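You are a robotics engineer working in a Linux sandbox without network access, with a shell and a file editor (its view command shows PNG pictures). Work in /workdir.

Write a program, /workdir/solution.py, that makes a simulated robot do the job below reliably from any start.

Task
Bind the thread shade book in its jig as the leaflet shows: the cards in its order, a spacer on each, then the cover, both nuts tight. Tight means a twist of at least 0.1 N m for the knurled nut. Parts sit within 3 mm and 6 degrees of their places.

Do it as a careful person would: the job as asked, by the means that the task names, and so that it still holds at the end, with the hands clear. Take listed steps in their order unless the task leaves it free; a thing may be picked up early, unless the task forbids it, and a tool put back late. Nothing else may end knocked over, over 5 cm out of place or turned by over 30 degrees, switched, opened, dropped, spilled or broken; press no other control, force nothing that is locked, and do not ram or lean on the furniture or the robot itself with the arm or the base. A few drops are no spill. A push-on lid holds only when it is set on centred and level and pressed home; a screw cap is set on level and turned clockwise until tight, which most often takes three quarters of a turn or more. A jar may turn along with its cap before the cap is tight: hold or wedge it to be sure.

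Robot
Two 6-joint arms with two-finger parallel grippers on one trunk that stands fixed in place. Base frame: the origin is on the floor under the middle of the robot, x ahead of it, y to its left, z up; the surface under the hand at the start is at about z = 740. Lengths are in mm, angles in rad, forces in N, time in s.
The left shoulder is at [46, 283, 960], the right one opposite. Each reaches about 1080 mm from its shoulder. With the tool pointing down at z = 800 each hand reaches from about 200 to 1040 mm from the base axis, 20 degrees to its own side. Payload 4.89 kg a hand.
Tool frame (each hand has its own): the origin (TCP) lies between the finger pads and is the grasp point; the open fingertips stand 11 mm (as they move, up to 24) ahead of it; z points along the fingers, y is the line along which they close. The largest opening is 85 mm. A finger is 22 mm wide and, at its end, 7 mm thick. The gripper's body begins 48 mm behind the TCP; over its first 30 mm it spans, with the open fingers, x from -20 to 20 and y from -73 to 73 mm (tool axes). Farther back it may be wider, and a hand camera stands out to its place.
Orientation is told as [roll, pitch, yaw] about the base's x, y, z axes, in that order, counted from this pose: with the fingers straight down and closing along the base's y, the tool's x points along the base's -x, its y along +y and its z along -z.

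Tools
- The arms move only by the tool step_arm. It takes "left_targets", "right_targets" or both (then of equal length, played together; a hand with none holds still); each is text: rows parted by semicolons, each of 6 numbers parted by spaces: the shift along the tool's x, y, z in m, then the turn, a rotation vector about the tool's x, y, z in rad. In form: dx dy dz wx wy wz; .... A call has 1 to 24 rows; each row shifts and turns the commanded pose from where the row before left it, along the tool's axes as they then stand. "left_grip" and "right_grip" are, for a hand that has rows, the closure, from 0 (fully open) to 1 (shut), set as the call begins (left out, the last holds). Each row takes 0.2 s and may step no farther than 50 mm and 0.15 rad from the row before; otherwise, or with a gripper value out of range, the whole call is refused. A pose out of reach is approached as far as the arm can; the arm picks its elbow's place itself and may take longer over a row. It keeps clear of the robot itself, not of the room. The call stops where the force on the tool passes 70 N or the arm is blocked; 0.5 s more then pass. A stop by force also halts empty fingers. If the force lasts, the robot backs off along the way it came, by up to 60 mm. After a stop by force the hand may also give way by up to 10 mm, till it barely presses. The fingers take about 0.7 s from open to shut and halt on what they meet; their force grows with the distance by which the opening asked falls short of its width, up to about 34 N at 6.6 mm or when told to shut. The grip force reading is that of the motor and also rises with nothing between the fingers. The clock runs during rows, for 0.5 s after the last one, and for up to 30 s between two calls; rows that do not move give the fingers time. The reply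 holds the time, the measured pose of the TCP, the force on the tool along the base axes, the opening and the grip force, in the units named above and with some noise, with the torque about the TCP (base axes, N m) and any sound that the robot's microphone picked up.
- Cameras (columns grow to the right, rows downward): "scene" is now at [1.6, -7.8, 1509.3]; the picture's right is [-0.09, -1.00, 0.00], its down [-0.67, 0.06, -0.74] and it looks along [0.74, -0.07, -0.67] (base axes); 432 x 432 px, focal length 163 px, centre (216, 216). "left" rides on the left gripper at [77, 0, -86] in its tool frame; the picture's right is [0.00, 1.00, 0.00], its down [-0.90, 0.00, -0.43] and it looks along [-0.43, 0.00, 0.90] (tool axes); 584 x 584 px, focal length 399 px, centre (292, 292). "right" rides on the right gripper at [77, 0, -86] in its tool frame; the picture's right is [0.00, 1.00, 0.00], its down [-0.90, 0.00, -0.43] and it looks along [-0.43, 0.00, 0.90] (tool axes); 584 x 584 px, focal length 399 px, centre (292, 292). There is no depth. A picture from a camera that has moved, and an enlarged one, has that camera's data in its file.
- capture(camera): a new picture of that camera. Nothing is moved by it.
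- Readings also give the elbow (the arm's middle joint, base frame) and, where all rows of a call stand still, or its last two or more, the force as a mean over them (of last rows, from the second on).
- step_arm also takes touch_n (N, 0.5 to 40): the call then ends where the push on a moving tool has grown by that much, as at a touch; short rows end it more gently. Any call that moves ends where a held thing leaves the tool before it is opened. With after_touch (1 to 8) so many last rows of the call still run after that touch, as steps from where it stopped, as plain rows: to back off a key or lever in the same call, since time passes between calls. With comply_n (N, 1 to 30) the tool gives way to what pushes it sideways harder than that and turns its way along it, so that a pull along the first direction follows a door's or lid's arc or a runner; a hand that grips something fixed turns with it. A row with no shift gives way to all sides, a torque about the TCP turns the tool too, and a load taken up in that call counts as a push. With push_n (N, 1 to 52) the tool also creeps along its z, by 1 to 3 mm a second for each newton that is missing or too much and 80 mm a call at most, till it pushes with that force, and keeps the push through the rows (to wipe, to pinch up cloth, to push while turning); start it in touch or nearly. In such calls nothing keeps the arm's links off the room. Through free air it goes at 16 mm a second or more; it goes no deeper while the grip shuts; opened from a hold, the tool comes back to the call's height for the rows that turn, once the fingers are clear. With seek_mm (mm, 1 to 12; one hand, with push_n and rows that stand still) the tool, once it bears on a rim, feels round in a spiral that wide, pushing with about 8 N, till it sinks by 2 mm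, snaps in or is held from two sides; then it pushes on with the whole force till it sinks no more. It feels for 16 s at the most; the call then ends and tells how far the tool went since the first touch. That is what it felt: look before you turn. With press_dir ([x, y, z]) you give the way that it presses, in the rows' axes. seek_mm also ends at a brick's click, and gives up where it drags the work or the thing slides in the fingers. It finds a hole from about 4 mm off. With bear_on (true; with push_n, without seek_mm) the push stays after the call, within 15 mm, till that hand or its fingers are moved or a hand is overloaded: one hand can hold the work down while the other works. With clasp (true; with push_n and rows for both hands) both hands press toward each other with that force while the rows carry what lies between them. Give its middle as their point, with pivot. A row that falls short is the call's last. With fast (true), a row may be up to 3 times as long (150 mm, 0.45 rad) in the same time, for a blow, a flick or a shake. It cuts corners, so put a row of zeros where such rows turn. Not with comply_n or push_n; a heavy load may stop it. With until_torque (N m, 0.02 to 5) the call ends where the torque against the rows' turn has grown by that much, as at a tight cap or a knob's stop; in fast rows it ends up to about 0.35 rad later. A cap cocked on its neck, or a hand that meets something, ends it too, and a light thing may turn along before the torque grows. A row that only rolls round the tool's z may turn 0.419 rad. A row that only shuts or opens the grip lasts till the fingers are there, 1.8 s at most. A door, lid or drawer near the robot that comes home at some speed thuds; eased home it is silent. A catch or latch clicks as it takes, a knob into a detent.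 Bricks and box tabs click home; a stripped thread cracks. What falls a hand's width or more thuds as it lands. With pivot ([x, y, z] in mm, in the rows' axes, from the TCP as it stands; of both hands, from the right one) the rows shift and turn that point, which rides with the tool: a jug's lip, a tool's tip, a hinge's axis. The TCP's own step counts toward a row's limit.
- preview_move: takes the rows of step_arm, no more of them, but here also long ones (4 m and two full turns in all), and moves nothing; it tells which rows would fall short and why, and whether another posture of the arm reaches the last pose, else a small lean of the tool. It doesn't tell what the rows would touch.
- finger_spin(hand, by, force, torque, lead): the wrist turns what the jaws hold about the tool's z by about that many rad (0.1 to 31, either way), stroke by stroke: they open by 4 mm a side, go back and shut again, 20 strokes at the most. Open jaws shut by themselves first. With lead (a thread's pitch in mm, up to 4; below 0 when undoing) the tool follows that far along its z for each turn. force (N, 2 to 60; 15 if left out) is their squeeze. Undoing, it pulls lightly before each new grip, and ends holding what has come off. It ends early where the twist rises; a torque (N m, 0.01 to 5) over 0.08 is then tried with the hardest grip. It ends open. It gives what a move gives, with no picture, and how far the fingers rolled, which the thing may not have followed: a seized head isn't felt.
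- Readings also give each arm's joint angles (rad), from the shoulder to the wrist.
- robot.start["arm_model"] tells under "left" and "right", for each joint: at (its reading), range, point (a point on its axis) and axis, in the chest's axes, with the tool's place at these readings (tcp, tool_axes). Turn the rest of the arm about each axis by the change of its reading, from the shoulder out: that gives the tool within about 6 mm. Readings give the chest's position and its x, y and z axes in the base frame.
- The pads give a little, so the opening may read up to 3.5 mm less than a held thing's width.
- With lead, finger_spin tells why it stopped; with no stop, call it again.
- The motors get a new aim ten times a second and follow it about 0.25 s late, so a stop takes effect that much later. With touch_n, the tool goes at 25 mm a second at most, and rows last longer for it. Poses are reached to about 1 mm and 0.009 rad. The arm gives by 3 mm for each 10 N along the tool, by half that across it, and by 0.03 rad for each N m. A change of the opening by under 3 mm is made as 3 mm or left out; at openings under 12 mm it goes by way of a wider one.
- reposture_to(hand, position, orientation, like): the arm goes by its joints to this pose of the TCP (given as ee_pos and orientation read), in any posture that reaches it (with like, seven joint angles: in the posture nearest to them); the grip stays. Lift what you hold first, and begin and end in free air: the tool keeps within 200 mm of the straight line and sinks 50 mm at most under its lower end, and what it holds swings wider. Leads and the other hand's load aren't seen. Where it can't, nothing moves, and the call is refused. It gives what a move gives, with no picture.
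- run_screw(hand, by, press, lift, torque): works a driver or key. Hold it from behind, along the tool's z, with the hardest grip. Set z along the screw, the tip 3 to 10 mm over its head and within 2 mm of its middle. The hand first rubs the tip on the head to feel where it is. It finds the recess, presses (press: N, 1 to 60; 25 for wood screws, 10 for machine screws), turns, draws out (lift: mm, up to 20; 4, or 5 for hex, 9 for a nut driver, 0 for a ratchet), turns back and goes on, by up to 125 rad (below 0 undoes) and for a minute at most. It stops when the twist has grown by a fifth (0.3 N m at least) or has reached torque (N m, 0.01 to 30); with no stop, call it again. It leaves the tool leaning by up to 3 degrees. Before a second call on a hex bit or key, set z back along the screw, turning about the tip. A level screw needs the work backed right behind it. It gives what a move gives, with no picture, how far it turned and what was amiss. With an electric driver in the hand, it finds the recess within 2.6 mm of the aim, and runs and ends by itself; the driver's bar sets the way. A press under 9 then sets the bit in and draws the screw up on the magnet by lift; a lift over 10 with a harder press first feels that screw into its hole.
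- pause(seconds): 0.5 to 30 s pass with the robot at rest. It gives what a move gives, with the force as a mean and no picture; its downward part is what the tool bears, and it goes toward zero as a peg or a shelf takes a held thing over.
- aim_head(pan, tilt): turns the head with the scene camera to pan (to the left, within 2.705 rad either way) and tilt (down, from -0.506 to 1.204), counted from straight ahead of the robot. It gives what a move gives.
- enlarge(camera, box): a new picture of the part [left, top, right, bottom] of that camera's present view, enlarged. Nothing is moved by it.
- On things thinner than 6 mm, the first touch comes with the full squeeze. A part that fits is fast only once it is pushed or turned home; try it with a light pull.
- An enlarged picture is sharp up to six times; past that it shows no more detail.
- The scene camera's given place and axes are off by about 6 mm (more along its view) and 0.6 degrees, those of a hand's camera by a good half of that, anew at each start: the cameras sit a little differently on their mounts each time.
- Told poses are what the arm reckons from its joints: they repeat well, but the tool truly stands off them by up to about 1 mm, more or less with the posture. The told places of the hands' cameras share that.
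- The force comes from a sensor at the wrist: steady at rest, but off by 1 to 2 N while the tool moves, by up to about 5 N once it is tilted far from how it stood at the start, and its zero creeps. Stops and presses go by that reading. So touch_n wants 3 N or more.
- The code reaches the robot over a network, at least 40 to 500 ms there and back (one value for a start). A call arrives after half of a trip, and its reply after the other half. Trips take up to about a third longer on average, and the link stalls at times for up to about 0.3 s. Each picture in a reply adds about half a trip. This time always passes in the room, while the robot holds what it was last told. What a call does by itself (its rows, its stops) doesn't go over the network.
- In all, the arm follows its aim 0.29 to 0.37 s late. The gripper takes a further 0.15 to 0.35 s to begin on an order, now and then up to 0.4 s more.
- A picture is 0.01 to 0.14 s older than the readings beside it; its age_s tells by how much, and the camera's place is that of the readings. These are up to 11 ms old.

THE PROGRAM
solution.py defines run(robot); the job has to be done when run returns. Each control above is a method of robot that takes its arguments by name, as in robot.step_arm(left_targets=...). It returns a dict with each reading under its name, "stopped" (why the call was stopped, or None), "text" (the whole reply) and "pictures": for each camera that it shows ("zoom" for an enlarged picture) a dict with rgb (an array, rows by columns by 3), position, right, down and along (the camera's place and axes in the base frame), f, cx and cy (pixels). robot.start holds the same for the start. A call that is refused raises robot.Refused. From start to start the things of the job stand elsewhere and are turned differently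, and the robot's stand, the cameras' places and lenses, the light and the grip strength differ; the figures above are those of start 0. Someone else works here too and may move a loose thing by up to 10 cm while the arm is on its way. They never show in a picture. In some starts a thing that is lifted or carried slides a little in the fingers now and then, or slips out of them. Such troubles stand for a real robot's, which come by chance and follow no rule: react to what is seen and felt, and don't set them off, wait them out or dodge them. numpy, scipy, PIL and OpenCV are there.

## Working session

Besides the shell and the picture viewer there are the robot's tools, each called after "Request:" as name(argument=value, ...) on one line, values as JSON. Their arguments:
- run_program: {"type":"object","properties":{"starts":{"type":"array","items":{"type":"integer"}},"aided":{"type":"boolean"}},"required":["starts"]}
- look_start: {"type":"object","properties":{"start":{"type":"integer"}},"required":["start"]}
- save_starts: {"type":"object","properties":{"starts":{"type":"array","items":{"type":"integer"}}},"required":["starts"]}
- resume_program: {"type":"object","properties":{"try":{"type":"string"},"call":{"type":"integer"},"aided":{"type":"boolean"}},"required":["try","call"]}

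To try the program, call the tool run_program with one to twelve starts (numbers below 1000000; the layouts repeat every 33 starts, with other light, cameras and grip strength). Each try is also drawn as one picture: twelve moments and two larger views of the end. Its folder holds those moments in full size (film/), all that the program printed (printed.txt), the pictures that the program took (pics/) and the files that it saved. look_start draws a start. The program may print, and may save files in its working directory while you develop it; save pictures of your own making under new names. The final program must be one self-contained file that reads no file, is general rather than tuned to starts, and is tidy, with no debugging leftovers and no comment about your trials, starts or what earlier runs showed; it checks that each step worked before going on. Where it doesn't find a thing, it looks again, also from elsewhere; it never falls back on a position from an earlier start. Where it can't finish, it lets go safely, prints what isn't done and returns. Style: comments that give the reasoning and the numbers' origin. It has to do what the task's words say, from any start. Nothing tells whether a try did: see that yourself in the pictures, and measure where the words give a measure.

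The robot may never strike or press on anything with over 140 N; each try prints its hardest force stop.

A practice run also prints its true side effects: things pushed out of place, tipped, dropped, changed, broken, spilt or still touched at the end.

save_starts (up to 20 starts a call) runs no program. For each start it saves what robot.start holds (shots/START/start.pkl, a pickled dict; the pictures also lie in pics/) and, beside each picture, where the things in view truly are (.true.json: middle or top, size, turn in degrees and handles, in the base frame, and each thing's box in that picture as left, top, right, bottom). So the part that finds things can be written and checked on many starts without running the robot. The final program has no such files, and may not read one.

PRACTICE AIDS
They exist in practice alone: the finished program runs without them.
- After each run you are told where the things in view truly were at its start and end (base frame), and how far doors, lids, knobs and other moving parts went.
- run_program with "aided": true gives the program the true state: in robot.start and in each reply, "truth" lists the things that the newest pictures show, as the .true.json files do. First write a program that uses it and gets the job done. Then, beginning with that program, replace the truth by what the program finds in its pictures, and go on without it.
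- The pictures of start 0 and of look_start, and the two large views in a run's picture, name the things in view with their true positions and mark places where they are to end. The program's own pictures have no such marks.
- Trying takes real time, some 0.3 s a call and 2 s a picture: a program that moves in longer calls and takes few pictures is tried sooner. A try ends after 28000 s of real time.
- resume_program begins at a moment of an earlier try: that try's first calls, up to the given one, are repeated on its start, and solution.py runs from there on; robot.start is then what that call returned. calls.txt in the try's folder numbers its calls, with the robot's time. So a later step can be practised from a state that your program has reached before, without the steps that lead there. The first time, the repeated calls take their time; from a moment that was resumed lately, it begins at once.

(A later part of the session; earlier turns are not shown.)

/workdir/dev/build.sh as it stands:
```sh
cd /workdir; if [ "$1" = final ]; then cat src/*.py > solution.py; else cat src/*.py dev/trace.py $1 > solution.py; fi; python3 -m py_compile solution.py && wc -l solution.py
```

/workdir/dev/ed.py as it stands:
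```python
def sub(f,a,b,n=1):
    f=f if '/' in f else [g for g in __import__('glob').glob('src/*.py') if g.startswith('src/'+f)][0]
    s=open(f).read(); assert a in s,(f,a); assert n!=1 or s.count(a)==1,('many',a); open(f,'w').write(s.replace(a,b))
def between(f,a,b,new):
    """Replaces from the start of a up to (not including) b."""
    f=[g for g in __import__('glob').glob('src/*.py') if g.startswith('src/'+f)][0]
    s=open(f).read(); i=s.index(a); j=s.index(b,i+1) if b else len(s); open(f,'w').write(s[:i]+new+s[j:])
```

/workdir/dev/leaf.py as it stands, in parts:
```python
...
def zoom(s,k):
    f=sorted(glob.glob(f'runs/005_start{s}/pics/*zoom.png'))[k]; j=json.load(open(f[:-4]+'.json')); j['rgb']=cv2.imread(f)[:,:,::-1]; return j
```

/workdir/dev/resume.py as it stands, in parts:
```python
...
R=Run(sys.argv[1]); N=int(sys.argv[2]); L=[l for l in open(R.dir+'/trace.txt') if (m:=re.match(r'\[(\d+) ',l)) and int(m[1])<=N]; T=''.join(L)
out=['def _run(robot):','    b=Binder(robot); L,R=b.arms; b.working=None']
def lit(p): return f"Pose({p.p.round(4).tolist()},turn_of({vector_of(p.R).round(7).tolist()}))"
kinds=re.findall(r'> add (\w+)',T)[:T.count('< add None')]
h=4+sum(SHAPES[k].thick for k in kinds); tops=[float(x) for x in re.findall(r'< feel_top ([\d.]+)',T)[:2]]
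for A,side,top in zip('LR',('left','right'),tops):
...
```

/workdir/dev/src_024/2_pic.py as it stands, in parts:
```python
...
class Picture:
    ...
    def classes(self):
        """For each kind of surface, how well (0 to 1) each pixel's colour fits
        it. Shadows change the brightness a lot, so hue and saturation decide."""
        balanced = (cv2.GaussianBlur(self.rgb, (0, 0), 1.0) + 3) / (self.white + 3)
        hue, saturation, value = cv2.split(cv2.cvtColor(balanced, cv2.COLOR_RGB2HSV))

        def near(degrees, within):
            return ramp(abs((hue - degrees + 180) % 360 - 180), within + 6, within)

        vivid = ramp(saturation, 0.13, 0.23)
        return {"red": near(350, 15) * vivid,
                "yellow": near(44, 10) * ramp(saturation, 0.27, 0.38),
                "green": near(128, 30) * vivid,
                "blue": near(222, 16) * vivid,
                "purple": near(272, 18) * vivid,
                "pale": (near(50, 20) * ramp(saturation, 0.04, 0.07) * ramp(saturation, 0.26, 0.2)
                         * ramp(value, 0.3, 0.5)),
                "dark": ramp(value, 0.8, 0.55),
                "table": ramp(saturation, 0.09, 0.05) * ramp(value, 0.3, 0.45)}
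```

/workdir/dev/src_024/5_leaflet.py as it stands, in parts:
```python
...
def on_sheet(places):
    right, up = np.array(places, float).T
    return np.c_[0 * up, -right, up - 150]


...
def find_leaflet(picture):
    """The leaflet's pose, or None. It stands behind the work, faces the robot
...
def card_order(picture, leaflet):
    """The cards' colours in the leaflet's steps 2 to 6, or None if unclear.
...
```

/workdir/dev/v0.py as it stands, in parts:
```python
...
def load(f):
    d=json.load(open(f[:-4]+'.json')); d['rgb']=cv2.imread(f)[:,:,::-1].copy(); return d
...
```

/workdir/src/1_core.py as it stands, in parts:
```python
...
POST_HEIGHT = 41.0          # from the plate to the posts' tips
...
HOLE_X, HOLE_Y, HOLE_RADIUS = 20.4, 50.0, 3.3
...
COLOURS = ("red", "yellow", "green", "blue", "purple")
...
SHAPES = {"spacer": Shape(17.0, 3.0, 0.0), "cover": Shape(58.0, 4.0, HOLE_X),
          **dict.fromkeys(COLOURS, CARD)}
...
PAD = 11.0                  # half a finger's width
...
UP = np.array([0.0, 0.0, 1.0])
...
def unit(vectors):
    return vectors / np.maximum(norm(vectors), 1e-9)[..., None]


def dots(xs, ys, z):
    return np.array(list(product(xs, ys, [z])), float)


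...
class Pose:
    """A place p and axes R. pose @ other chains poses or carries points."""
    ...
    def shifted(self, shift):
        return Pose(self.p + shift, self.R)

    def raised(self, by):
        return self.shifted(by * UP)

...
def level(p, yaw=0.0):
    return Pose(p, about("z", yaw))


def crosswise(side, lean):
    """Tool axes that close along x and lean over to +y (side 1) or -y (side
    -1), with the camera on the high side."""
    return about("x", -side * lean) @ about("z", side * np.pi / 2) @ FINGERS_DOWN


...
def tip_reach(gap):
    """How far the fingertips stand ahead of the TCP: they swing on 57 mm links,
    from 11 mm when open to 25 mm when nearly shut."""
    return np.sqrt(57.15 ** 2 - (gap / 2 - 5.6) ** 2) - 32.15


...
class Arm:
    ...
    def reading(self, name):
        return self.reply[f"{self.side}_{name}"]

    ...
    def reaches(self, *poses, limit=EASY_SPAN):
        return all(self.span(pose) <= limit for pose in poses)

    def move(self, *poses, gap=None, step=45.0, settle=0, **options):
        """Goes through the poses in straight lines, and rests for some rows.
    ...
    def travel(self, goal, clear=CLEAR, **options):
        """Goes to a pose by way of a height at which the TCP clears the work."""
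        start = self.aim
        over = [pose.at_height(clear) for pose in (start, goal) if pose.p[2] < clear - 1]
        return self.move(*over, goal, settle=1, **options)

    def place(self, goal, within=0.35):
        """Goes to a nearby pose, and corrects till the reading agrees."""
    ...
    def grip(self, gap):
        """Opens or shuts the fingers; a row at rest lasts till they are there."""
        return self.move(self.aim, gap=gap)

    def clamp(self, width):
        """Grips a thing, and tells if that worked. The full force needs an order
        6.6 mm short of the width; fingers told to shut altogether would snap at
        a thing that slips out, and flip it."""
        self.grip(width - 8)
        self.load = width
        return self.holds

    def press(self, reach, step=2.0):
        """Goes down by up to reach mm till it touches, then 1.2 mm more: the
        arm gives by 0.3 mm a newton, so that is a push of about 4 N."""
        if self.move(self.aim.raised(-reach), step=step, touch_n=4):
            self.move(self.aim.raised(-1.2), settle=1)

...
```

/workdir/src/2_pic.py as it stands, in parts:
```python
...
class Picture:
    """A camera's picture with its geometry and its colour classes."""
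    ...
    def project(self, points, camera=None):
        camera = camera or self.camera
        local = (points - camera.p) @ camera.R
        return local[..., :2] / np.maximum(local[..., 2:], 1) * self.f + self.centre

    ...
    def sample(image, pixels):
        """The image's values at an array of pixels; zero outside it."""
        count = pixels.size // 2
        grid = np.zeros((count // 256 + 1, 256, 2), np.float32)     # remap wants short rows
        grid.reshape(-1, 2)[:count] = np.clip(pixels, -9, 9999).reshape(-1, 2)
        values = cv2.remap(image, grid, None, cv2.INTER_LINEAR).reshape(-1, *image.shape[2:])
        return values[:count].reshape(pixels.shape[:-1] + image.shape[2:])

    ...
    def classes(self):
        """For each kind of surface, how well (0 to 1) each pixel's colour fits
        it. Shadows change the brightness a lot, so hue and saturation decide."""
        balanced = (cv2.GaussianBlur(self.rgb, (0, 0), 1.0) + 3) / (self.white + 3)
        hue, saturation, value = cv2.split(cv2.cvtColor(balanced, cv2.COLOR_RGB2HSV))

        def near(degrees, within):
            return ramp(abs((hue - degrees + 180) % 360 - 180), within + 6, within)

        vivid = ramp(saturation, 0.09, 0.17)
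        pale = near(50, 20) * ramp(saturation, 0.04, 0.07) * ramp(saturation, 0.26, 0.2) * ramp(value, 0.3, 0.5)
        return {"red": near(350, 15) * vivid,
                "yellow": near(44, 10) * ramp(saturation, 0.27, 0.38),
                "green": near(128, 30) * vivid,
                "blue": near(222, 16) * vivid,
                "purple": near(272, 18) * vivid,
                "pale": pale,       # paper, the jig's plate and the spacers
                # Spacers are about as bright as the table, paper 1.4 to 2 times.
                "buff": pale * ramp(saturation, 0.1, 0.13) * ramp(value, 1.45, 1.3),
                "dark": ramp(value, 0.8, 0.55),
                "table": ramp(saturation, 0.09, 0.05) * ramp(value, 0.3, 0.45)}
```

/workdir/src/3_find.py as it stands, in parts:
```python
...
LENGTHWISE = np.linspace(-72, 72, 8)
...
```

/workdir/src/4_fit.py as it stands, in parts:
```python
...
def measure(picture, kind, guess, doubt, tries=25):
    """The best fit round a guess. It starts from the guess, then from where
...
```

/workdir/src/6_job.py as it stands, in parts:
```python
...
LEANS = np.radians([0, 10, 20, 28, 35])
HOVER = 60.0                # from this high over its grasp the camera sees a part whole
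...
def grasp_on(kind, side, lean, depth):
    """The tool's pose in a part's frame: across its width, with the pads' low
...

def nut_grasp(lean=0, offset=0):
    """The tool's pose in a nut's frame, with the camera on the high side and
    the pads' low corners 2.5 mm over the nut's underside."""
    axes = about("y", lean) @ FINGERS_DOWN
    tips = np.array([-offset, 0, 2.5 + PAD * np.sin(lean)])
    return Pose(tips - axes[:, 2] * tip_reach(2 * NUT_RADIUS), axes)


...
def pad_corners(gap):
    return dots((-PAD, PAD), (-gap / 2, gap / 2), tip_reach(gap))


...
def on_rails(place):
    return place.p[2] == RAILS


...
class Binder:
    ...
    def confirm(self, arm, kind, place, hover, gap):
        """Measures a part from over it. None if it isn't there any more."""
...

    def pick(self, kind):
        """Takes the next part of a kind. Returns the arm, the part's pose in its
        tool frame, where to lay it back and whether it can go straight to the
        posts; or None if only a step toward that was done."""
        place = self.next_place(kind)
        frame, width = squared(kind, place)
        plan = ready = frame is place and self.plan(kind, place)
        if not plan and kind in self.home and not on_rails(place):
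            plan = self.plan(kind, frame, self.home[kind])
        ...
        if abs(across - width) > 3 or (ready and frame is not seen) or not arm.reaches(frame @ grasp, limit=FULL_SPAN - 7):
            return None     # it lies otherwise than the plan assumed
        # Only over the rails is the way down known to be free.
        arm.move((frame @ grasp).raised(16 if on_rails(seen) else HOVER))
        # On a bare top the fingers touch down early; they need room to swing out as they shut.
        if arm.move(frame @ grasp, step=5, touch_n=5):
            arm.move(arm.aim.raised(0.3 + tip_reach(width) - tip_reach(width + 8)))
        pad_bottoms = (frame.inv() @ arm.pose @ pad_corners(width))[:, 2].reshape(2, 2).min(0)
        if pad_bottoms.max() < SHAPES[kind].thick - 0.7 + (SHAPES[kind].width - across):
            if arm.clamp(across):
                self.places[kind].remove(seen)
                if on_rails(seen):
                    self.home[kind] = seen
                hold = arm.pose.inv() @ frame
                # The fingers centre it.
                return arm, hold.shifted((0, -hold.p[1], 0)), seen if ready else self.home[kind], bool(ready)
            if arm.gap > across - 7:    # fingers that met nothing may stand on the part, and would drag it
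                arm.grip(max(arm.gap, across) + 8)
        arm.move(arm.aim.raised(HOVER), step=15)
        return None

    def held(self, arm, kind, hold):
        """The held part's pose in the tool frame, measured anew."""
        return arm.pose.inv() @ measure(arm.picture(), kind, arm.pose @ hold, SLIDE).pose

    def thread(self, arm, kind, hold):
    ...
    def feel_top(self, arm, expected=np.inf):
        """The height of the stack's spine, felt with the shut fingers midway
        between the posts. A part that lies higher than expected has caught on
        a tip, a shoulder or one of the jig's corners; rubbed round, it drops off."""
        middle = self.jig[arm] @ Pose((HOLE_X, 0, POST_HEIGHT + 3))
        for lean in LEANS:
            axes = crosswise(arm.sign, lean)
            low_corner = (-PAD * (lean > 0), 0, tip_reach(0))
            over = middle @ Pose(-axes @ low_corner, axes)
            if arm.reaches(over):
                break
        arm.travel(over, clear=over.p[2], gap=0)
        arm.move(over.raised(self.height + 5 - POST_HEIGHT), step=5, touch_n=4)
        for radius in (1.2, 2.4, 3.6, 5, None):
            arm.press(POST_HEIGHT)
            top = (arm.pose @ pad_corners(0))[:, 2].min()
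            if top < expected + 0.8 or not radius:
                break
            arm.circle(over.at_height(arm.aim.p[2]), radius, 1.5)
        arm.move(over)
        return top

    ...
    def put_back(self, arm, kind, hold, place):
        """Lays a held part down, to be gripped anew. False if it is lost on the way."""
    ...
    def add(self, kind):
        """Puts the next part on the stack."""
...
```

```bash
cd /workdir && cat src/5_leaflet.py; ls runs/024_start145/pics | head -12; cat runs/024_start145/pics/*zoom.json | head -30
```

```text
# ---- The leaflet ------------------------------------------------------------
# Its frame lies in the middle of the sheet, with x into it. Places on it are
# those of a rectified picture: mm to the right of the middle, and up from the
# lower edge.

def on_sheet(places):
    right, up = np.array(places, float).T
    return np.c_[0 * up, -right, up - 150]


# The big dark drawings (the book from above and aslant, the back board, the
# cover), and bare paper round them.
TEMPLATES["leaflet"] = [
    ("dark", True, on_sheet([*product((19, 70, 130, 186), (18, 50)), (19, 75), (100, 75), (186, 75)])),
    ("dark", True, on_sheet([(-158, 62), (-146, 78), (-100, 60), (-47, 54), (-192, 219), (-186, 228),
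                             (-122, 204), (-118, 212), (17, 148), (23, 156), (77, 136), (84, 142)])),
    ("dark", False, on_sheet([*product((6, 198), (18, 35, 50, 75)), *product((120, 150, 180), [87])])),
    ("dark", False, on_sheet([(-176, 50), (-150, 24), (-90, 80), (-30, 45), (-188, 205), (-155, 234),
                              (-140, 194), (-110, 228), (45, 163), (75, 156)])),
]


def find_leaflet(picture):
    """The leaflet's pose, or None. It stands behind the work, faces the robot
    and leans back by 30 degrees."""
    places = np.array(list(product((1130, 1190, 1250), np.arange(-500, 500, 8), TABLE + np.arange(60, 200, 8))))
    guesses = []
    for yaw in np.arange(-0.48, 0.5, 0.12):
        axes = about("z", yaw) @ about("y", np.pi / 6)
        scores = likeness(picture, "leaflet", places, np.tile(axes, (len(places), 1, 1)))
        guesses.append((scores.max(), Pose(places[scores.argmax()], axes)))
    pose = max(guesses, key=lambda item: item[0])[1]
    for _ in range(2):
        pose, score = climb(picture, "leaflet", pose, (25, 4, 4, 0.03, 0.02, 0.04))
    return pose if score > 0.6 else None


def card_order(picture, leaflet):
    """The cards' colours in the leaflet's steps 2 to 6, or None if unclear.
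    The steps stand four to a row. Each draws its new card over the faded stack,
    so a band along the upper of its two rows of threads is read."""
    band = (np.linspace((-90, 236), (-60, 229), 12) + np.linspace((0, -7), (0, 7), 8)[:, None]).reshape(-1, 2)
    order = []
    for step in range(1, 6):
        pixels = picture.project(leaflet @ on_sheet(band + (102.7 * (step % 4 - 1), -88 * (step // 4))))
        shares = sorted((picture.sample(picture.classes[colour], pixels).mean(), colour) for colour in COLOURS)
        if shares[-1][0] > max(0.15, 1.5 * shares[-2][0]):
            order.append(shares[-1][1])
    return order if sorted(order) == sorted(COLOURS) else None


000_left.json
000_left.png
000_right.json
000_right.png
000_scene.json
000_scene.png
005_scene.json
005_scene.png
006_zoom.json
006_zoom.png
007_zoom.json
007_zoom.png
{"position": [8.8, -0.1, 1526.4], "right": [-0.0008, -1.0, 0.0], "down": [-0.5212, 0.0004, -0.8534], "along": [0.8534, -0.0006, -0.5212], "f": 445.3, "cx": 218.2, "cy": 235.0, "age_s": 0.039}{"position": [8.8, -0.1, 1526.4], "right": [-0.0008, -1.0, 0.0], "down": [-0.5212, 0.0004, -0.8534], "along": [0.8534, -0.0006, -0.5212], "f": 1087.8, "cx": 388.3, "cy": 246.1, "age_s": 0.033}
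```

```bash
cd /workdir && cat > dev/t_leaf2.py <<'E'
exec(open('dev/off.py').read())
import json
def shot(f):
    d=json.load(open(f[:-3]+'json')); d['rgb']=cv2.imread(f)[:,:,::-1]; return d
W=[]
for d in sorted(glob.glob('runs/0[12][0-9]_*')):
    z=sorted(glob.glob(d+'/pics/*zoom.png')); s=sorted(glob.glob(d+'/pics/*scene.png'))
    if len(z)<2 or d<'runs/019': continue
    p=Picture(shot(z[1]),Picture(shot(s[1])).white); L=find_leaflet(p)
    if not L: print(d,'none'); continue
    band = (np.linspace((-90, 236), (-60, 229), 12) + np.linspace((0, -7), (0, 7), 8)[:, None]).reshape(-1, 2); m=[]
    for step in range(1,6):
        pixels = p.project(L @ on_sheet(band + (102.7 * (step % 4 - 1), -88 * (step // 4))))
        sh = sorted((p.sample(p.classes[c], pixels).mean(), c) for c in COLOURS); m.append((sh[-1][0],sh[-2][0]/sh[-1][0]))
    W.append((min(x[0] for x in m),max(x[1] for x in m)))
    if card_order(p,L)!=list(COLOURS): print(d,card_order(p,L))
print(len(W),np.percentile(W,[0,5,50,95,100],axis=0).T)
E
python3 dev/t_leaf2.py; sed -i 's/vivid = ramp(saturation, 0.09, 0.17)/vivid = ramp(saturation, 0.13, 0.23)/' src/2_pic.py; python3 dev/t_leaf2.py;  sed -i 's/vivid = ramp(saturation, 0.13, 0.23)/vivid = ramp(saturation, 0.09, 0.17)/' src/2_pic.py
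```

```text
46 [[0.53 0.56 0.63 0.69 0.69]
 [0.   0.   0.02 0.12 0.14]]
46 [[0.53 0.53 0.61 0.65 0.66]
 [0.   0.   0.   0.11 0.14]]
```

```bash
cd /workdir && python3 - <<'E'
import re,glob,collections
C=collections.Counter()
for d in sorted(glob.glob('runs/02[34]_*')):
    T=open(d+'/trace.txt').read()
    for m in re.finditer(r'< confirm <([^>]*)>\n[^\n]*step_arm (.) \(([^)]*)\) F \(([^)]*)\) gap (\S+) (STOP)?[^\n]*\n[^\n]*< pick \(.,<(\S+) y\S+ t(\S+)>',T):
        C[bool(m[6])]+=1
        if m[6] and ',759.0' in m[1]: print(d[5:],m[1],m[3],m[4],m[5],m[7],m[8])
print(C)
E
```

```text
023_start140 812.9,326.3,759.0 y-0.123 t0.000 813.90,336.20,774.50 -1.30,-0.50,1.80 66.50 9.9,0.0,18.0 3.137
023_start146 803.9,278.7,759.0 y-0.122 t0.000 805.80,288.70,774.90 -0.40,-0.90,1.90 66.00 10.1,0.0,18.1 3.137
023_start149 956.2,314.0,759.0 y-0.032 t0.000 956.40,324.10,773.10 -0.40,0.00,0.70 66.00 10.4,0.0,16.1 3.139
Counter({False: 186, True: 6})
```

```bash
cd /workdir && python3 - <<'E'
exec(open('dev/ed.py').read())
sub('6','''        middle = self.jig[arm] @ Pose((HOLE_X, 0, POST_HEIGHT + 3))
        for lean in LEANS:
            axes = crosswise(arm.sign, lean)
            low_corner = (-PAD * (lean > 0), 0, tip_reach(0))
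            over = middle @ Pose(-axes @ low_corner, axes)
            if arm.reaches(over):
                break
''','''        over = fingertips_at(arm, self.jig[arm] @ Pose((HOLE_X, 0, POST_HEIGHT + 3)))
''')
sub('6','''def nut_grasp(''','''def fingertips_at(arm, frame):
    """The most upright tool pose that brings the shut fingers' low edge to a frame."""
    for lean in LEANS:
        axes = crosswise(arm.sign, lean)
        pose = frame @ Pose(-axes @ (-PAD * (lean > 0), 0, tip_reach(0)), axes)
        if arm.reaches(pose):
            break
    return pose


def nut_grasp(''')
sub('6','''    def pick(self, kind):''','''    def drag_clear(self, arm, kind, place):
        """Drags a dropped part by its top, away from what leaves no room for a
        finger: to the side on which more of the table is bare."""
        picture, half = arm.picture(), SHAPES[kind].width / 2

        def bareness(side):
            beside = place @ dots(side * (half + np.arange(6, 50, 4)), LENGTHWISE, 0)
            return picture.sample(picture.classes["table"] * picture.free, picture.project(beside)).mean()

        shift = 25 * max((1, -1), key=bareness) * unit(place.R[:, 0] * (1, 1, 0))
        arm.travel(fingertips_at(arm, level(place.p + 25 * UP)), gap=0)
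        arm.press(30, step=4)
        arm.move(arm.aim.shifted(shift), step=5, touch_n=15)
        arm.move(arm.aim.raised(HOVER))
        self.places[kind] = [place.shifted(shift) if other is place else other for other in self.places[kind]]

    def pick(self, kind):''')
sub('6','''        arm.move(arm.aim.raised(HOVER), step=15)
        return None
''','''        arm.move(arm.aim.raised(HOVER), step=15)
        if blocked and on_rails(seen):
            self.places[kind] = []      # what is in the way may be a dropped part
        elif blocked:
            self.drag_clear(arm, kind, seen)
        return None
''')
sub('6','''        if pad_bottoms.max() < SHAPES[kind].thick - 0.7 + (SHAPES[kind].width - across):
''','''        blocked = pad_bottoms.max() > SHAPES[kind].thick - 0.7 + (SHAPES[kind].width - across)
        if not blocked:
''')
E
cat > /tmp/body.py <<'E'
b.places={k:[] for k in [*SHAPES,'nut']}; b.home['spacer']=level((903,-253,759),0.05); b.places['spacer']=[level((875.3,129.3,740),-0.052)]
b.places['purple']=[level((995,-45,759),-0.05)]
b.add('spacer'); b.add('purple'); b.add('spacer')
E
python3 dev/resume.py 023_start143 344 /tmp/body.py && sh dev/build.sh dev/x.py; grep -n "^34[0-9]" runs/023_start143/calls.txt | cut -c1-100 | head -8
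```

```text
1555 solution.py
340:340 681.5 s step_arm
341:341 681.6 s capture
342:342 689.8 s step_arm
343:343 691.7 s step_arm
344:344 691.8 s capture
345:345 699.5 s step_arm
346:346 701.5 s step_arm
347:347 705.7 s step_arm
```

Request:
resume_program(try="023_start143", call=344)

```text
start 143: the program crashed; ended at 799 s after 50 calls; force stops 0; side effects: none; picture: runs/025_start143/film.png
truly, at the start (base frame, mm): red shade card middle [901.0, -37.0, 761.0], turned -93.0 degrees; spine spacer middle [803.0, -259.0, 760.0], turned -86.0 degrees; yellow shade card middle [965.0, 374.0, 761.0], turned -85.0 degrees; spine spacer middle [853.0, -256.0, 760.0], turned -86.0 degrees; green shade card middle [806.0, -33.0, 761.0], turned -93.0 degrees; spine spacer middle [903.0, -253.0, 760.0], turned -86.0 degrees; blue shade card middle [776.0, 357.0, 761.0], turned -85.0 degrees; spine spacer middle [953.0, -250.0, 760.0], turned -86.0 degrees; purple shade card middle [996.0, -42.0, 761.0], turned -93.0 degrees; spine spacer middle [1003.0, -246.0, 760.0], turned -86.0 degrees; stitched cover middle [870.0, 365.0, 761.0], turned -85.0 degrees; knurled nut middle [977.0, 547.0, 746.0], turned 172.0 degrees; knurled nut middle [805.0, 524.0, 746.0], turned 116.0 degrees; left card rest middle [870.0, 365.0, 749.0], turned -85.0 degrees; back board middle [811.0, 180.0, 770.0], turned -90.0 degrees
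truly, at the end (base frame, mm): red shade card middle [811.0, 180.0, 755.0], turned -90.0 degrees; spine spacer middle [752.0, 94.0, 751.0], turned -82.0 degrees; yellow shade card middle [810.0, 181.0, 760.0], turned -90.0 degrees; spine spacer middle [831.0, 180.0, 756.0], turned -90.0 degrees; green shade card middle [811.0, 180.0, 765.0], turned -90.0 degrees; blue shade card middle [811.0, 181.0, 770.0], turned -90.0 degrees; purple shade card middle [996.0, -42.0, 761.0], turned -93.0 degrees; spine spacer middle [973.0, 167.0, 741.0], turned -93.0 degrees; stitched cover middle [870.0, 365.0, 761.0], turned -85.0 degrees; knurled nut middle [977.0, 547.0, 746.0], turned 172.0 degrees; knurled nut middle [805.0, 524.0, 746.0], turned 116.0 degrees; left card rest middle [870.0, 365.0, 749.0], turned -85.0 degrees; back board middle [810.0, 180.0, 770.0], turned -90.0 degrees
Traceback (most recent call last):
  File "solution.py", line 1535, in run
    try: _run(_Robot(robot))
         ~~~~^^^^^^^^^^^^^^^
  File "solution.py", line 1555, in _run
    b.add('spacer'); b.add('purple'); b.add('spacer')
    ~~~~~^^^^^^^^^^
  File "solution.py", line 1493, in g
    _log('>',name,*a); r=f(self,*a,**k); _log('<',name,r,*([self.places] if name=='survey' else [self.jig,a[0].correction.p] if name=='calibrate' else [])); return r
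                         ~^^^^^^^^^^^^^
  File "solution.py", line 1258, in add
    taken = self.pick(kind)
  File "solution.py", line 1493, in g
    _log('>',name,*a); r=f(self,*a,**k); _log('<',name,r,*([self.places] if name=='survey' else [self.jig,a[0].correction.p] if name=='calibrate' else [])); return r
                         ~^^^^^^^^^^^^^
  File "solution.py", line 1134, in pick
    raise Unfinished(f"the {kind} part is out of reach")
<run_path>.Unfinished: the spacer part is out of reach
```

```bash
cd /workdir && cut -c1-190 runs/025_start143/trace.txt | head -70
```

```text
[0 0] > add spacer
[0 0] > pick spacer
[0 0] > confirm R spacer <875.3,129.3,740.0 y-0.052 t0.000> <874.2,107.6,820.4 y-1.623 t2.653> 25.00
[4 704]   measure pic4 spacer <875.1,128.5,740.5 y-0.060 t0.002> sh 0.92 d [-0.2 -0.8  0.5] [ 2.  1. -8.]
[4 704] < confirm <875.1,128.5,740.0 y-0.060 t0.000>
[6 708]    step_arm r (873.90,106.70,775.40) F (0.80,0.60,1.10) gap 25.10 STOP stopped in row 13 (right hand): the force on the tool changed by as much as
[8 711] > drag_clear R spacer <875.1,128.5,740.0 y-0.060 t0.000>
[10 713]    step_arm r (874.80,123.40,791.30) F (1.20,1.00,0.10) gap 0.00 
[11 716]    step_arm r (874.90,123.20,768.50) F (1.40,0.70,1.20) gap 0.00 STOP stopped in row 8 (right hand): the force on the tool changed by as much as 
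[13 719]    step_arm r (893.10,120.40,768.60) F (0.10,0.60,2.80) gap 0.00 
[13 719]   SHORT R <899.8,121.7,767.9 y-1.572 t2.530> <893.1,120.4,768.6 y-1.573 t2.529> 824.24 clock: 718.6 left_ee_pos: [600.2, 470.2, 1000.4] left_orientation: [-0.003, 0.442, 1.569] left
[14 720] < drag_clear None
[14 720] < pick None
[14 720] > pick spacer
[14 720] > confirm L spacer <900.0,127.1,740.0 y-0.060 t0.000> <900.6,137.0,818.1 y1.511 t3.142> 25.00
[17 728]   measure pic17 spacer <890.4,127.9,739.8 y-0.046 t0.008> sh 0.94 d [-9.6  0.2 -0.2] [ 7.  5. 14.]
[17 728] < confirm <890.4,127.9,740.0 y-0.046 t0.000>
[19 733]    step_arm l (891.40,137.70,763.80) F (0.30,-0.40,1.90) gap 24.30 STOP stopped in row 13 (left hand): the force on the tool changed by as much as 
[22 737] < pick None
[22 737] > pick spacer
[22 737] > confirm R spacer <890.4,127.9,740.0 y-0.046 t0.000> <889.3,103.6,819.9 y-1.617 t2.531> 25.00
[25 744]   measure pic25 spacer <895.1,127.3,739.9 y-0.069 t0.006> sh 0.95 d [ 4.6 -0.4 -0.1] [ -5.  -2. -23.]
[25 744] < confirm <895.1,127.3,740.0 y-0.069 t0.000>
[27 749]    step_arm r (893.40,102.30,766.00) F (0.90,0.90,0.90) gap 25.10 STOP stopped in row 13 (right hand): the force on the tool changed by as much as
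[30 753] < pick None
[30 753] > pick spacer
[30 753] > confirm R spacer <895.1,127.3,740.0 y-0.069 t0.000> <893.4,103.1,819.9 y-1.640 t2.531> 25.00
[32 755]   measure pic32 spacer <898.7,128.9,740.3 y-0.030 t0.001> sh 0.14 d [3.5 1.9 0.3] [-1.  1. 38.]
[32 755]   measure pic32 spacer <875.7,124.8,759.1 y-0.015 t0.000> sh 0.13 d [-19.   -2.6   0.1] [ 0. -0. 54.]
[32 755]   measure pic32 spacer <900.7,129.0,724.8 y-0.054 t0.024> sh 0.15 d [  5.5   2.1 -15.2] [24. -1. 15.]
[32 755]   measure pic32 spacer <864.9,125.7,745.1 y-0.049 t0.208> sh 0.29 d [-26.3   0.3  -7.3] [-222.    0.  -12.]
[32 755]   measure pic32 spacer <867.7,120.2,758.8 y-0.017 t0.061> sh 0.45 d [-23.4  -4.6  -3.7] [43. -3. 16.]
[32 755]   measure pic32 spacer <848.7,196.2,759.7 y-0.018 t0.005> sh 0.66 d [4.  0.5 0.7] [ 3.  4. -4.]
[32 755]   measure pic32 spacer <838.5,197.1,736.6 y-0.010 t0.024> sh 0.65 d [-1.  -7.3 -3.4] [-24.   1.   5.]
[32 755]   measure pic32 spacer <845.9,196.2,759.4 y-0.006 t0.034> sh 0.67 d [ 2.  -1.   3.5] [-34.   2.   8.]
[32 755]   measure pic32 spacer <845.9,196.2,759.4 y-0.006 t0.037> sh 0.69 d [ 1.9 -0.1  2.2] [-11.  -1.  -9.]
[32 755]   measure pic32 spacer <845.6,196.1,758.6 y0.001 t0.056> sh 0.61 d [ 0.2  2.6 -4.4] [-30.  -3.  -3.]
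[32 755]   measure pic32 spacer <965.2,174.8,759.0 y-0.066 t0.000> sh 0.32 d [-0.9 -0.  -0. ] [-0.  0.  4.]
[32 755]   measure pic32 spacer <974.1,181.1,740.0 y-0.066 t0.000> sh 0.26 d [0.1 0.  0. ] [-0. -0.  4.]
[32 755]   measure pic32 spacer <971.5,170.6,749.1 y-0.090 t0.120> sh 0.44 d [ 2.2 -7.  -1.1] [-120.   -2.  -20.]
[32 755]   measure pic32 spacer <972.0,177.7,744.2 y-0.061 t0.020> sh 0.28 d [ 0.1 -0.   0.2] [ 0. -0. -0.]
[32 755]   measure pic32 spacer <971.2,174.7,749.8 y-0.153 t0.255> sh 0.52 d [  7.2   3.4 -13.1] [-265.   -9.  -94.]
[32 755] < confirm None
[32 755] < pick None
[32 755] > pick spacer
[32 755] > survey (spacer)
[34 762]   measure pic34 spacer <757.6,75.7,757.9 y0.106 t0.000> sh 0.50 d [-1.7 -3.  -1.1] [-0. -0. -6.]
[34 762]   measure pic34 spacer <752.0,94.6,740.0 y0.106 t0.002> sh 0.65 d [-1.7  6.4  0. ] [ 1. -2. -6.]
[34 762]   measure pic34 spacer <753.0,92.4,744.2 y0.110 t0.013> sh 0.67 d [ -4.2  13.3 -13.2] [-12.  -4.  -3.]
[34 762]   measure pic34 spacer <752.7,93.0,743.1 y0.108 t0.029> sh 0.67 d [ -3.9  11.4 -16.2] [ 65.  -4. -13.]
[34 762]   measure pic34 spacer <752.9,92.7,744.0 y0.109 t0.031> sh 0.67 d [ -4.2  12.9 -18.3] [ 60.  -4. -13.]
[34 762]   measure pic34 spacer <968.5,82.5,759.0 y-0.073 t0.000> sh 0.34 d [ 1.7 -0.7 -0. ] [ 0.  0. -3.]
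[34 762]   measure pic34 spacer <972.9,85.6,739.5 y-0.094 t0.003> sh 0.34 d [ 1.6 -7.4 -0.5] [ -3.   0. -24.]
[34 762]   measure pic34 spacer <970.0,84.5,753.7 y-0.074 t0.005> sh 0.36 d [ 2.4 -0.1 -2.4] [-5.  0. -4.]
[34 762]   measure pic34 spacer <969.2,112.9,756.6 y-0.140 t0.318> sh 0.57 d [-1.1 12.   3.2] [-146.   -0.  -41.]
[34 762]   measure pic34 spacer <968.6,113.7,758.2 y-0.150 t0.334> sh 0.55 d [-0.1 18.  -1.8] [-163.   -1.  -50.]
[43 785]   measure pic43 spacer <753.1,99.7,758.9 y0.100 t0.013> sh 0.91 d [-1.7  1.  -0.1] [-13.  -2.   0.]
[43 785]   measure pic43 spacer <967.4,174.9,757.0 y-0.061 t0.007> sh 0.57 d [ 0.1 -1.7 -2. ] [7. 1. 0.]
[43 785]   measure pic43 spacer <972.5,167.8,738.6 y-0.062 t0.008> sh 0.99 d [ 0.5 -5.  -1.4] [ 8.  1. -1.]
[43 785]   measure pic43 spacer <846.4,186.5,739.7 y-0.008 t0.004> sh 0.69 d [ 3.   3.6 -0.3] [ 3. -1. -9.]
[43 785]   measure pic43 spacer <847.4,190.0,761.8 y-0.008 t0.013> sh 0.71 d [3.1 3.9 2.8] [-12.   3.  -9.]
[43 785]   measure pic43 spacer <847.1,187.5,745.2 y-0.001 t0.105> sh 0.52 d [3.6 4.4 3.9] [105.   0.  -1.]
[43 785]   measure pic43 spacer <846.3,185.2,733.6 y-0.018 t0.211> sh 0.71 d [ 5.3  3.6 26.6] [298.  -1. -28.]
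[43 785]   measure pic43 spacer <851.9,200.5,791.0 y-0.015 t0.559> sh 0.49 d [ 8.5  9.4 28.6] [-465.    1.    9.]
[43 785]   measure pic43 spacer <1086.5,216.0,759.2 y-0.284 t0.002> sh 0.44 d [-0.3  1.3  0.2] [ -1.  -2. -14.]
[43 785]   measure pic43 spacer <1097.7,213.2,740.2 y-0.281 t0.000> sh 0.47 d [0.5 0.5 0.2] [ -0.  -0. -11.]
[43 785]   measure pic43 spacer <1092.8,212.2,749.8 y-0.367 t0.197> sh 0.60 d [ 4.2 -1.  -4.7] [-197.   -1.  -95.]
[43 785]   measure pic43 spacer <1090.7,211.5,752.8 y-0.328 t0.138> sh 0.60 d [ 2.2  0.1 -4.7] [-131.   -2.  -77.]
[43 785]   measure pic43 spacer <1098.9,206.7,738.0 y-0.315 t0.115> sh 0.58 d [ 14.8  -2.2 -24.8] [-107.    3.  -65.]
[45 790]   measure pic45 spacer <967.1,221.0,759.0 y-0.062 t0.000> sh 0.38 d [-0.2  0.  -0. ] [ 0. -0. -2.]
```

```bash
cd /workdir && python3 - <<'E'
import re,glob,collections
for d in sorted(glob.glob('runs/0[12][0-9]_*')):
    if d<'runs/019': continue
    try: T=open(d+'/trace.txt').read()
    except: continue
    for m in re.finditer(r'> confirm (.) (\w+) <[^>]*> <(\S+) y\S+ t(\S+)>[^\n]*\n(?:[^\n]*measure[^\n]*\n)*[^\n]*< confirm <([^>]*)>\n([^\n]*step_arm[^\n]*\n)+[^\n]*(< pick \S+|> drag|> thread)',T):
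        if ',759.0' not in m[5] and 'start143' not in d[:18] or '025' in d: print(d[5:],m[1],m[2],'t',m[4],m[5],re.sub(r'.*step_arm . ','',m[6])[:62],m[7][:30])
E
sed -n '360,380p' runs/025_start143/calls.txt; grep -n "" runs/025_start143/calls.txt | tail -3
```

```text
019_start45 L spacer t 3.139 831.3,80.3,774.5 y-0.009 t0.032 (831.10,90.50,799.00) F (-2.20,0.40,9.40) gap 0.00 
 < pick None
019_start45 L spacer t 3.110 830.3,80.4,774.6 y-0.007 t0.033 (830.20,90.60,799.10) F (-1.70,-0.10,8.30) gap 0.00 
 < pick None
019_start45 L spacer t 3.109 830.3,80.2,774.2 y-0.007 t0.014 (830.40,90.50,796.90) F (-0.90,-0.70,4.00) gap 17.10 
 < pick (L,<10.0,0.0,22.8
019_start45 L spacer t 3.119 831.1,80.6,773.6 y-0.007 t0.009 (831.40,91.00,796.50) F (-1.30,0.10,6.00) gap 16.70 
 < pick (L,<10.2,0.0,23.0
019_start45 L spacer t 3.092 831.3,80.9,772.7 y-0.006 t0.003 (831.30,90.80,796.60) F (-2.50,0.30,6.20) gap 17.10 
 < pick (L,<9.9,0.0,23.9
019_start45 L spacer t 3.136 832.0,81.4,772.9 y-0.021 t0.020 (831.60,91.40,796.70) F (-2.30,-0.20,6.80) gap 16.70 
 < pick (L,<9.9,0.0,23.9
019_start45 L spacer t 3.121 830.9,80.8,773.8 y-0.013 t0.024 (830.00,90.80,797.20) F (0.30,-0.60,1.80) gap 17.10 
 < pick (L,<9.7,0.0,23.6
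019_start45 L spacer t 3.089 831.3,81.1,772.4 y-0.021 t0.010 (831.60,91.40,796.60) F (1.10,-0.60,1.10) gap 17.10 
 < pick (L,<10.3,0.0,24.2
019_start45 L spacer t 3.068 831.2,80.6,772.5 y-0.021 t0.015 (831.80,90.30,796.70) F (1.20,0.00,0.60) gap 17.10 
 < pick (L,<9.7,0.0,24.1
019_start45 L spacer t 3.122 830.9,80.8,774.1 y-0.019 t0.065 (832.30,91.20,795.90) F (1.10,-0.70,3.80) gap 17.10 
 < pick (L,<10.0,0.0,22.1
019_start45 L spacer t 3.115 831.3,80.9,775.3 y-0.010 t0.044 (830.20,91.50,799.20) F (-1.20,-0.60,6.70) gap 0.00 
 < pick None
019_start45 L spacer t 3.098 830.2,80.5,774.6 y-0.006 t0.035 (830.90,91.50,796.30) F (1.70,-1.00,2.30) gap 17.10 
 < pick (L,<10.6,0.0,21.9
019_start47 L spacer t 2.964 882.7,30.4,773.7 y0.005 t0.014 (881.80,45.30,796.20) F (-0.90,0.40,1.60) gap 17.10 
 < pick (L,<10.5,0.0,24.9
019_start47 R spacer t 2.793 880.5,29.4,773.2 y-0.014 t0.032 (880.70,9.80,797.80) F (1.20,-1.10,3.90) gap 17.10 
 < pick (R,<10.3,0.0,29.7
019_start47 L spacer t 3.015 882.1,30.2,778.7 y0.013 t0.152 (879.10,43.10,802.50) F (-0.60,0.30,0.40) gap 0.00 
 < pick None
019_start67 L spacer t 2.966 881.3,29.4,772.9 y0.014 t0.004 (880.50,44.20,797.30) F (-2.40,0.60,3.20) gap 17.20 
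 < pick (L,<10.3,0.0,26.6
019_start67 L spacer t 3.130 879.9,29.3,773.5 y0.012 t0.013 (879.80,39.70,796.10) F (-1.10,-0.50,3.60) gap 17.20 
 < pick (L,<10.1,0.0,22.7
019_start67 L spacer t 2.961 879.6,29.4,772.7 y0.018 t0.027 (880.20,44.10,796.80) F (0.90,0.00,2.60) gap 17.20 
 < pick (L,<10.4,0.0,26.3
019_start67 L spacer t 2.969 879.7,29.8,772.3 y0.017 t0.004 (880.00,44.40,798.20) F (2.30,-0.30,-0.20) gap 17.20 
 < pick (L,<10.0,0.0,28.0
019_start67 L spacer t 2.966 879.8,29.4,772.6 y0.019 t0.003 (880.10,44.10,797.50) F (1.00,0.40,-0.10) gap 17.20 
 < pick (L,<10.3,0.0,27.0
019_start87 L spacer t 3.118 883.0,81.0,770.7 y-0.007 t0.110 (885.10,92.30,791.50) F (-1.10,0.40,1.80) gap 17.20 
 < pick (L,<10.4,0.0,21.3
019_start87 R spacer t 2.647 881.5,80.4,767.7 y-0.019 t0.008 (881.90,58.50,792.80) F (-0.60,0.20,4.60) gap 17.20 
 < pick (R,<7.5,0.0,32.5
019_start87 R spacer t 2.656 880.9,80.7,767.7 y-0.019 t0.020 (879.70,58.80,793.60) F (0.10,0.00,6.40) gap 16.80 
 < pick (R,<7.4,0.0,33.2
019_start87 L spacer t 3.122 883.8,80.7,770.6 y-0.006 t0.069 (882.60,90.90,794.70) F (0.10,0.40,7.60) gap 0.00 
 < pick None
019_start87 L spacer t 3.072 881.6,80.4,770.3 y0.003 t0.027 (880.60,90.10,792.80) F (-1.40,-0.90,3.80) gap 16.80 
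 < pick (L,<9.3,0.0,22.6
019_start87 L spacer t 3.131 882.0,80.8,768.1 y-0.009 t0.018 (881.40,91.00,792.90) F (-0.20,-0.30,1.40) gap 16.80 
 < pick (L,<10.3,0.0,24.8
019_start87 L spacer t 3.128 882.9,81.1,767.9 y-0.006 t0.024 (882.50,91.00,792.60) F (-0.80,0.20,0.20) gap 17.20 
 < pick (L,<9.9,0.0,24.6
019_start87 L spacer t 3.134 882.0,81.1,767.9 y-0.012 t0.010 (882.00,90.90,792.40) F (1.30,-0.10,0.90) gap 17.20 
 < pick (L,<9.9,0.0,24.4
019_start87 L spacer t 3.132 882.6,80.5,768.2 y-0.010 t0.009 (883.00,90.40,792.00) F (-1.50,-0.70,4.60) gap 17.20 
 < pick (L,<9.9,0.0,23.8
019_start87 R spacer t 2.648 881.3,80.0,768.0 y-0.029 t0.008 (880.50,57.90,793.50) F (-0.90,0.50,4.50) gap 16.80 
 < pick (R,<7.2,0.0,33.0
019_start94 R spacer t 2.797 830.0,128.0,773.7 y-0.035 t0.043 (830.70,109.30,797.20) F (5.40,1.50,1.40) gap 17.30 
 < pick (R,<9.6,0.0,28.4
019_start94 R spacer t 2.795 830.6,128.5,773.9 y-0.029 t0.018 (830.50,109.70,798.00) F (3.30,1.40,2.30) gap 17.30 
 < pick (R,<9.3,0.0,29.1
019_start94 R spacer t 2.801 830.4,129.4,778.8 y-0.032 t0.080 (828.20,110.10,800.80) F (2.80,0.90,0.70) gap 0.00 
 < pick None
019_start94 L spacer t 3.062 830.0,128.6,778.9 y-0.003 t0.144 (827.50,137.80,800.40) F (0.00,0.70,0.00) gap 0.00 
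 < pick None
019_start94 R spacer t 2.732 829.4,129.4,777.2 y-0.025 t0.095 (827.00,110.40,800.50) F (2.50,0.80,3.60) gap 0.00 STOP stoppe < pick None
021_start105 R green t 2.796 767.9,71.8,757.3 y0.203 t0.400 (764.00,62.00,773.10) F (-1.30,-0.50,1.00) gap 58.00 
 < pick (R,<10.1,0.0,16.0
021_start106 R green t 2.584 819.7,-20.7,780.9 y-0.000 t0.696 (809.80,-30.50,799.80) F (-0.50,-3.60,-0.30) gap 66.40 STOP st < pick None
021_start106 R green t 2.445 820.2,-20.7,781.2 y-0.002 t0.709 (809.40,-30.70,800.00) F (-1.20,-2.60,0.50) gap 66.40 STOP sto < pick None
021_start106 R green t 2.433 820.4,-20.6,781.1 y-0.001 t0.709 (809.50,-30.70,799.90) F (0.40,-3.40,0.40) gap 66.40 STOP stop < pick None
021_start106 R green t 2.432 821.1,-20.6,781.5 y-0.001 t0.726 (810.00,-29.90,800.20) F (-0.80,-2.60,1.30) gap 66.40 STOP sto < pick None
021_start106 R green t 2.416 821.6,-20.5,781.7 y-0.001 t0.739 (811.20,-30.20,800.90) F (0.10,-3.20,0.30) gap 66.00 STOP stop < pick None
021_start106 R green t 2.402 822.6,-20.2,782.3 y-0.001 t0.766 (811.70,-30.00,800.70) F (-0.50,-3.40,1.20) gap 66.40 STOP sto < pick None
021_start117 R spacer t 3.142 722.1,-227.2,763.4 y0.030 t0.007 (722.80,-237.50,788.50) F (0.30,0.20,-0.30) gap 16.80 
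 < pick (R,<10.4,0.0,25.1
023_start141 R spacer t 2.720 803.8,-217.9,757.8 y0.340 t0.231 (810.10,-235.50,772.30) F (-0.50,0.00,1.50) gap 25.20 
 < pick (R,<11.5,0.0,20.5
023_start141 R green t 3.142 771.9,-105.0,760.0 y0.109 t0.004 (773.30,-114.90,772.10) F (0.00,0.60,1.20) gap 66.00 
 < pick (R,<10.0,0.0,12.3
023_start146 R spacer t 2.990 744.3,-274.8,755.1 y-0.054 t0.210 (744.20,-289.00,776.70) F (0.20,0.90,0.60) gap 24.90 
 < pick (R,<11.0,0.0,23.3
023_start146 L cover t 2.936 867.1,148.8,776.5 y-0.069 t0.214 (867.70,161.70,791.40) F (-0.20,-1.10,1.00) gap 66.30 
 < pick (L,<9.6,0.0,17.3
023_start149 R green t 2.872 767.6,19.4,758.0 y-0.139 t0.242 (765.00,4.40,777.20) F (-1.70,0.30,1.10) gap 66.00 
 < pick (R,<9.9,0.0,24.3
023_start152 R spacer t 2.793 766.0,-125.8,763.5 y-0.275 t0.045 (761.30,-143.40,783.80) F (0.30,0.40,0.40) gap 25.50 
 < pick None
023_start152 R spacer t 2.737 833.0,50.8,764.8 y-0.682 t0.040 (821.30,35.90,788.40) F (0.20,0.30,1.40) gap 24.80 STOP stoppe < pick (R,<8.9,0.0,29.2
023_start152 R spacer t 2.793 854.6,-182.8,740.0 y-0.304 t0.000 (848.10,-199.70,766.60) F (0.60,0.80,1.00) gap 25.20 STOP stop < pick (R,<7.8,0.0,31.6
023_start152 R spacer t 2.793 852.7,-184.5,740.0 y-0.313 t0.000 (846.90,-202.40,766.60) F (0.80,0.50,1.30) gap 25.20 STOP stop < pick (R,<8.4,0.0,32.5
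025_start143 R spacer t 2.653 875.1,128.5,740.0 y-0.060 t0.000 (873.90,106.70,775.40) F (0.80,0.60,1.10) gap 25.10 STOP stopp > drag
025_start143 L spacer t 3.142 890.4,127.9,740.0 y-0.046 t0.000 (891.40,137.70,763.80) F (0.30,-0.40,1.90) gap 24.30 STOP stop < pick None
025_start143 R spacer t 2.531 895.1,127.3,740.0 y-0.069 t0.000 (893.40,102.30,766.00) F (0.90,0.90,0.90) gap 25.10 STOP stopp < pick None
360 719.9 s step_arm
361 724.4 s step_arm
362 727.8 s step_arm
363 727.9 s capture
364 729.1 s step_arm
365 732.6 s step_arm
366 733.5 s step_arm
367 735.1 s step_arm
368 736.7 s step_arm
369 740.1 s step_arm
370 744.2 s step_arm
371 744.3 s capture
372 745.7 s step_arm
373 749.2 s step_arm
374 750.1 s step_arm
375 751.7 s step_arm
376 753.4 s step_arm
377 755.0 s step_arm
378 755.0 s capture
379 762.1 s step_arm
380 762.2 s capture
392:392 797.1 s step_arm
393:393 799.1 s step_arm
394:394 799.2 s capture
```

```bash
cd /workdir && cat > /tmp/body.py <<'E'
place=level((890.4,127.9,740),-0.046); kind='spacer'
b.places={'spacer':[place]}; b.working=L
for arm,lean,up in ((L,0,-0.3),(L,0,0.2),(L,0,0.65),(L,0,-1.0),(L,0.35,-0.3),(L,0.35,0.2),(L,0.35,0.65),(L,0.35,-1)):
    grasp=grasp_on(kind,arm.sign,lean,8)
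    place=b.confirm(arm,kind,place,(place@grasp).raised(HOVER),25)
    if place is None: break
    arm.move((place@grasp).raised(16)); arm.move(place@grasp,step=5,touch_n=5)
    z0=(arm.pose@pad_corners(arm.gap))[:,2].min(); a0=arm.aim.p[2]-arm.pose.p[2]
    arm.move(arm.aim.raised(up),settle=1); z1=(arm.pose@pad_corners(arm.gap))[:,2].min(); f1=arm.reading('force')
    ok=arm.clamp(17); z2=(arm.pose@pad_corners(arm.gap))[:,2].min(); g=arm.gap; f2=arm.reading('force')
    arm.move(arm.aim.raised(6),step=3); g2=arm.gap
    print(lean,up,'touch %.1f aim %+.1f then %.1f'%(z0,a0,z1),f1[2],'shut %.1f'%z2,f2[2],ok,g,g2)
    arm.move(arm.aim.raised(-5),step=3); arm.grip(25); arm.move(arm.aim.raised(30))
E
python3 dev/resume.py 023_start143 344 /tmp/body.py && sh dev/build.sh dev/x.py
```

```text
1565 solution.py
```

Request:
resume_program(try="025_start143", call=363)

```text
start 143: the program ran to its end; ended at 827 s after 82 calls; force stops 0; side effects: none; picture: runs/026_start143/film.png
truly, at the start (base frame, mm): red shade card middle [901.0, -37.0, 761.0], turned -93.0 degrees; spine spacer middle [803.0, -259.0, 760.0], turned -86.0 degrees; yellow shade card middle [965.0, 374.0, 761.0], turned -85.0 degrees; spine spacer middle [853.0, -256.0, 760.0], turned -86.0 degrees; green shade card middle [806.0, -33.0, 761.0], turned -93.0 degrees; spine spacer middle [903.0, -253.0, 760.0], turned -86.0 degrees; blue shade card middle [776.0, 357.0, 761.0], turned -85.0 degrees; spine spacer middle [953.0, -250.0, 760.0], turned -86.0 degrees; purple shade card middle [996.0, -42.0, 761.0], turned -93.0 degrees; spine spacer middle [1003.0, -246.0, 760.0], turned -86.0 degrees; stitched cover middle [870.0, 365.0, 761.0], turned -85.0 degrees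; knurled nut middle [977.0, 547.0, 746.0], turned 172.0 degrees; knurled nut middle [805.0, 524.0, 746.0], turned 116.0 degrees; left card rest middle [870.0, 365.0, 749.0], turned -85.0 degrees; back board middle [811.0, 180.0, 770.0], turned -90.0 degrees
truly, at the end (base frame, mm): red shade card middle [811.0, 180.0, 755.0], turned -90.0 degrees; spine spacer middle [752.0, 94.0, 751.0], turned -82.0 degrees; yellow shade card middle [810.0, 181.0, 760.0], turned -90.0 degrees; spine spacer middle [831.0, 180.0, 756.0], turned -90.0 degrees; green shade card middle [811.0, 180.0, 765.0], turned -90.0 degrees; spine spacer middle [830.0, 180.0, 761.0], turned -90.0 degrees; blue shade card middle [811.0, 181.0, 770.0], turned -90.0 degrees; spine spacer middle [831.0, 180.0, 766.0], turned -90.0 degrees; purple shade card middle [996.0, -42.0, 761.0], turned -93.0 degrees; spine spacer middle [895.0, 126.0, 741.0], turned -94.0 degrees; stitched cover middle [870.0, 365.0, 761.0], turned -85.0 degrees; back board middle [810.0, 180.0, 770.0], turned -90.0 degrees; right card rest middle [901.0, -37.0, 749.0], turned -93.0 degrees; left card rest middle [870.0, 365.0, 749.0], turned -85.0 degrees; shade book leaflet middle [1159.0, 91.0, 873.0], turned -90.0 degrees; spacer rest middle [903.0, -253.0, 749.0], turned -86.0 degrees
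0 -0.3 touch 739.2 aim +0.0 then 739.2 1.1 shut 739.3 2.2 True 17.3 17.3
0 0.2 touch 739.1 aim -0.0 then 739.2 1.2 shut 739.2 1.9 True 17.3 17.3
0 0.65 touch 739.3 aim -0.0 then 740.2 1.1 shut 741.9 5.8 False 9.7 10.0
0 -1.0 touch 738.9 aim -0.0 then 738.9 4.0 shut 738.8 4.2 True 17.3 17.3
0.35 -0.3 touch 739.2 aim -0.0 then 739.2 2.1 shut 739.2 2.8 True 16.7 16.7
0.35 0.2 touch 739.0 aim -0.0 then 739.0 1.8 shut 739.0 2.8 True 16.7 16.7
0.35 0.65 touch 739.0 aim -0.0 then 739.0 1.8 shut 739.7 1.5 True 16.7 16.7
0.35 -1 touch 739.1 aim -0.0 then 739.1 4.0 shut 739.1 4.8 True 16.7 16.7
```

```bash
cd /workdir && cat > /tmp/body.py <<'E'
kind='purple'; place=level((995,-45,759),-0.05)
b.places={k:[] for k in [*SHAPES,'nut']}; b.places[kind]=[place]; b.working=L
t=None
while not t: t=b.pick(kind)
arm,hold,_,_=t
place=level((800,-430,740),0); b.put_back(arm,kind,hold,place); arm.grip(66); arm.move(arm.aim.raised(60))
for arm,lean,up in ((R,0,0),(R,0,1),(R,0,1.6),(R,0,2.4),(R,0.35,0),(R,0.35,1),(R,0.35,1.6),(R,0.6,0),(R,0.6,1)):
    grasp=grasp_on(kind,arm.sign,lean,8)
    place=b.confirm(arm,kind,place,(place@grasp).raised(HOVER),66)
    if place is None: break
    arm.move((place@grasp).raised(16)); arm.move(place@grasp,step=5,touch_n=5)
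    z0=(arm.pose@pad_corners(arm.gap))[:,2].min(); a0=arm.aim.p[2]-arm.pose.p[2]
    arm.move(arm.aim.raised(up),settle=1); z1=(arm.pose@pad_corners(arm.gap))[:,2].min(); f1=arm.reading('force')
    ok=arm.clamp(58); z2=(arm.pose@pad_corners(arm.gap))[:,2].min(); g=arm.gap; f2=arm.reading('force')
    arm.move(arm.aim.raised(8),step=3); g2=arm.gap
    print(lean,up,'touch %.1f aim %+.1f then %.1f'%(z0,a0,z1),f1[2],'shut %.1f'%z2,f2[2],ok,g,g2)
    arm.move(arm.aim.raised(-5),step=3); arm.grip(66); arm.move(arm.aim.raised(30))
E
python3 dev/resume.py 023_start143 344 /tmp/body.py && sh dev/build.sh dev/x.py
```

```text
1569 solution.py
```

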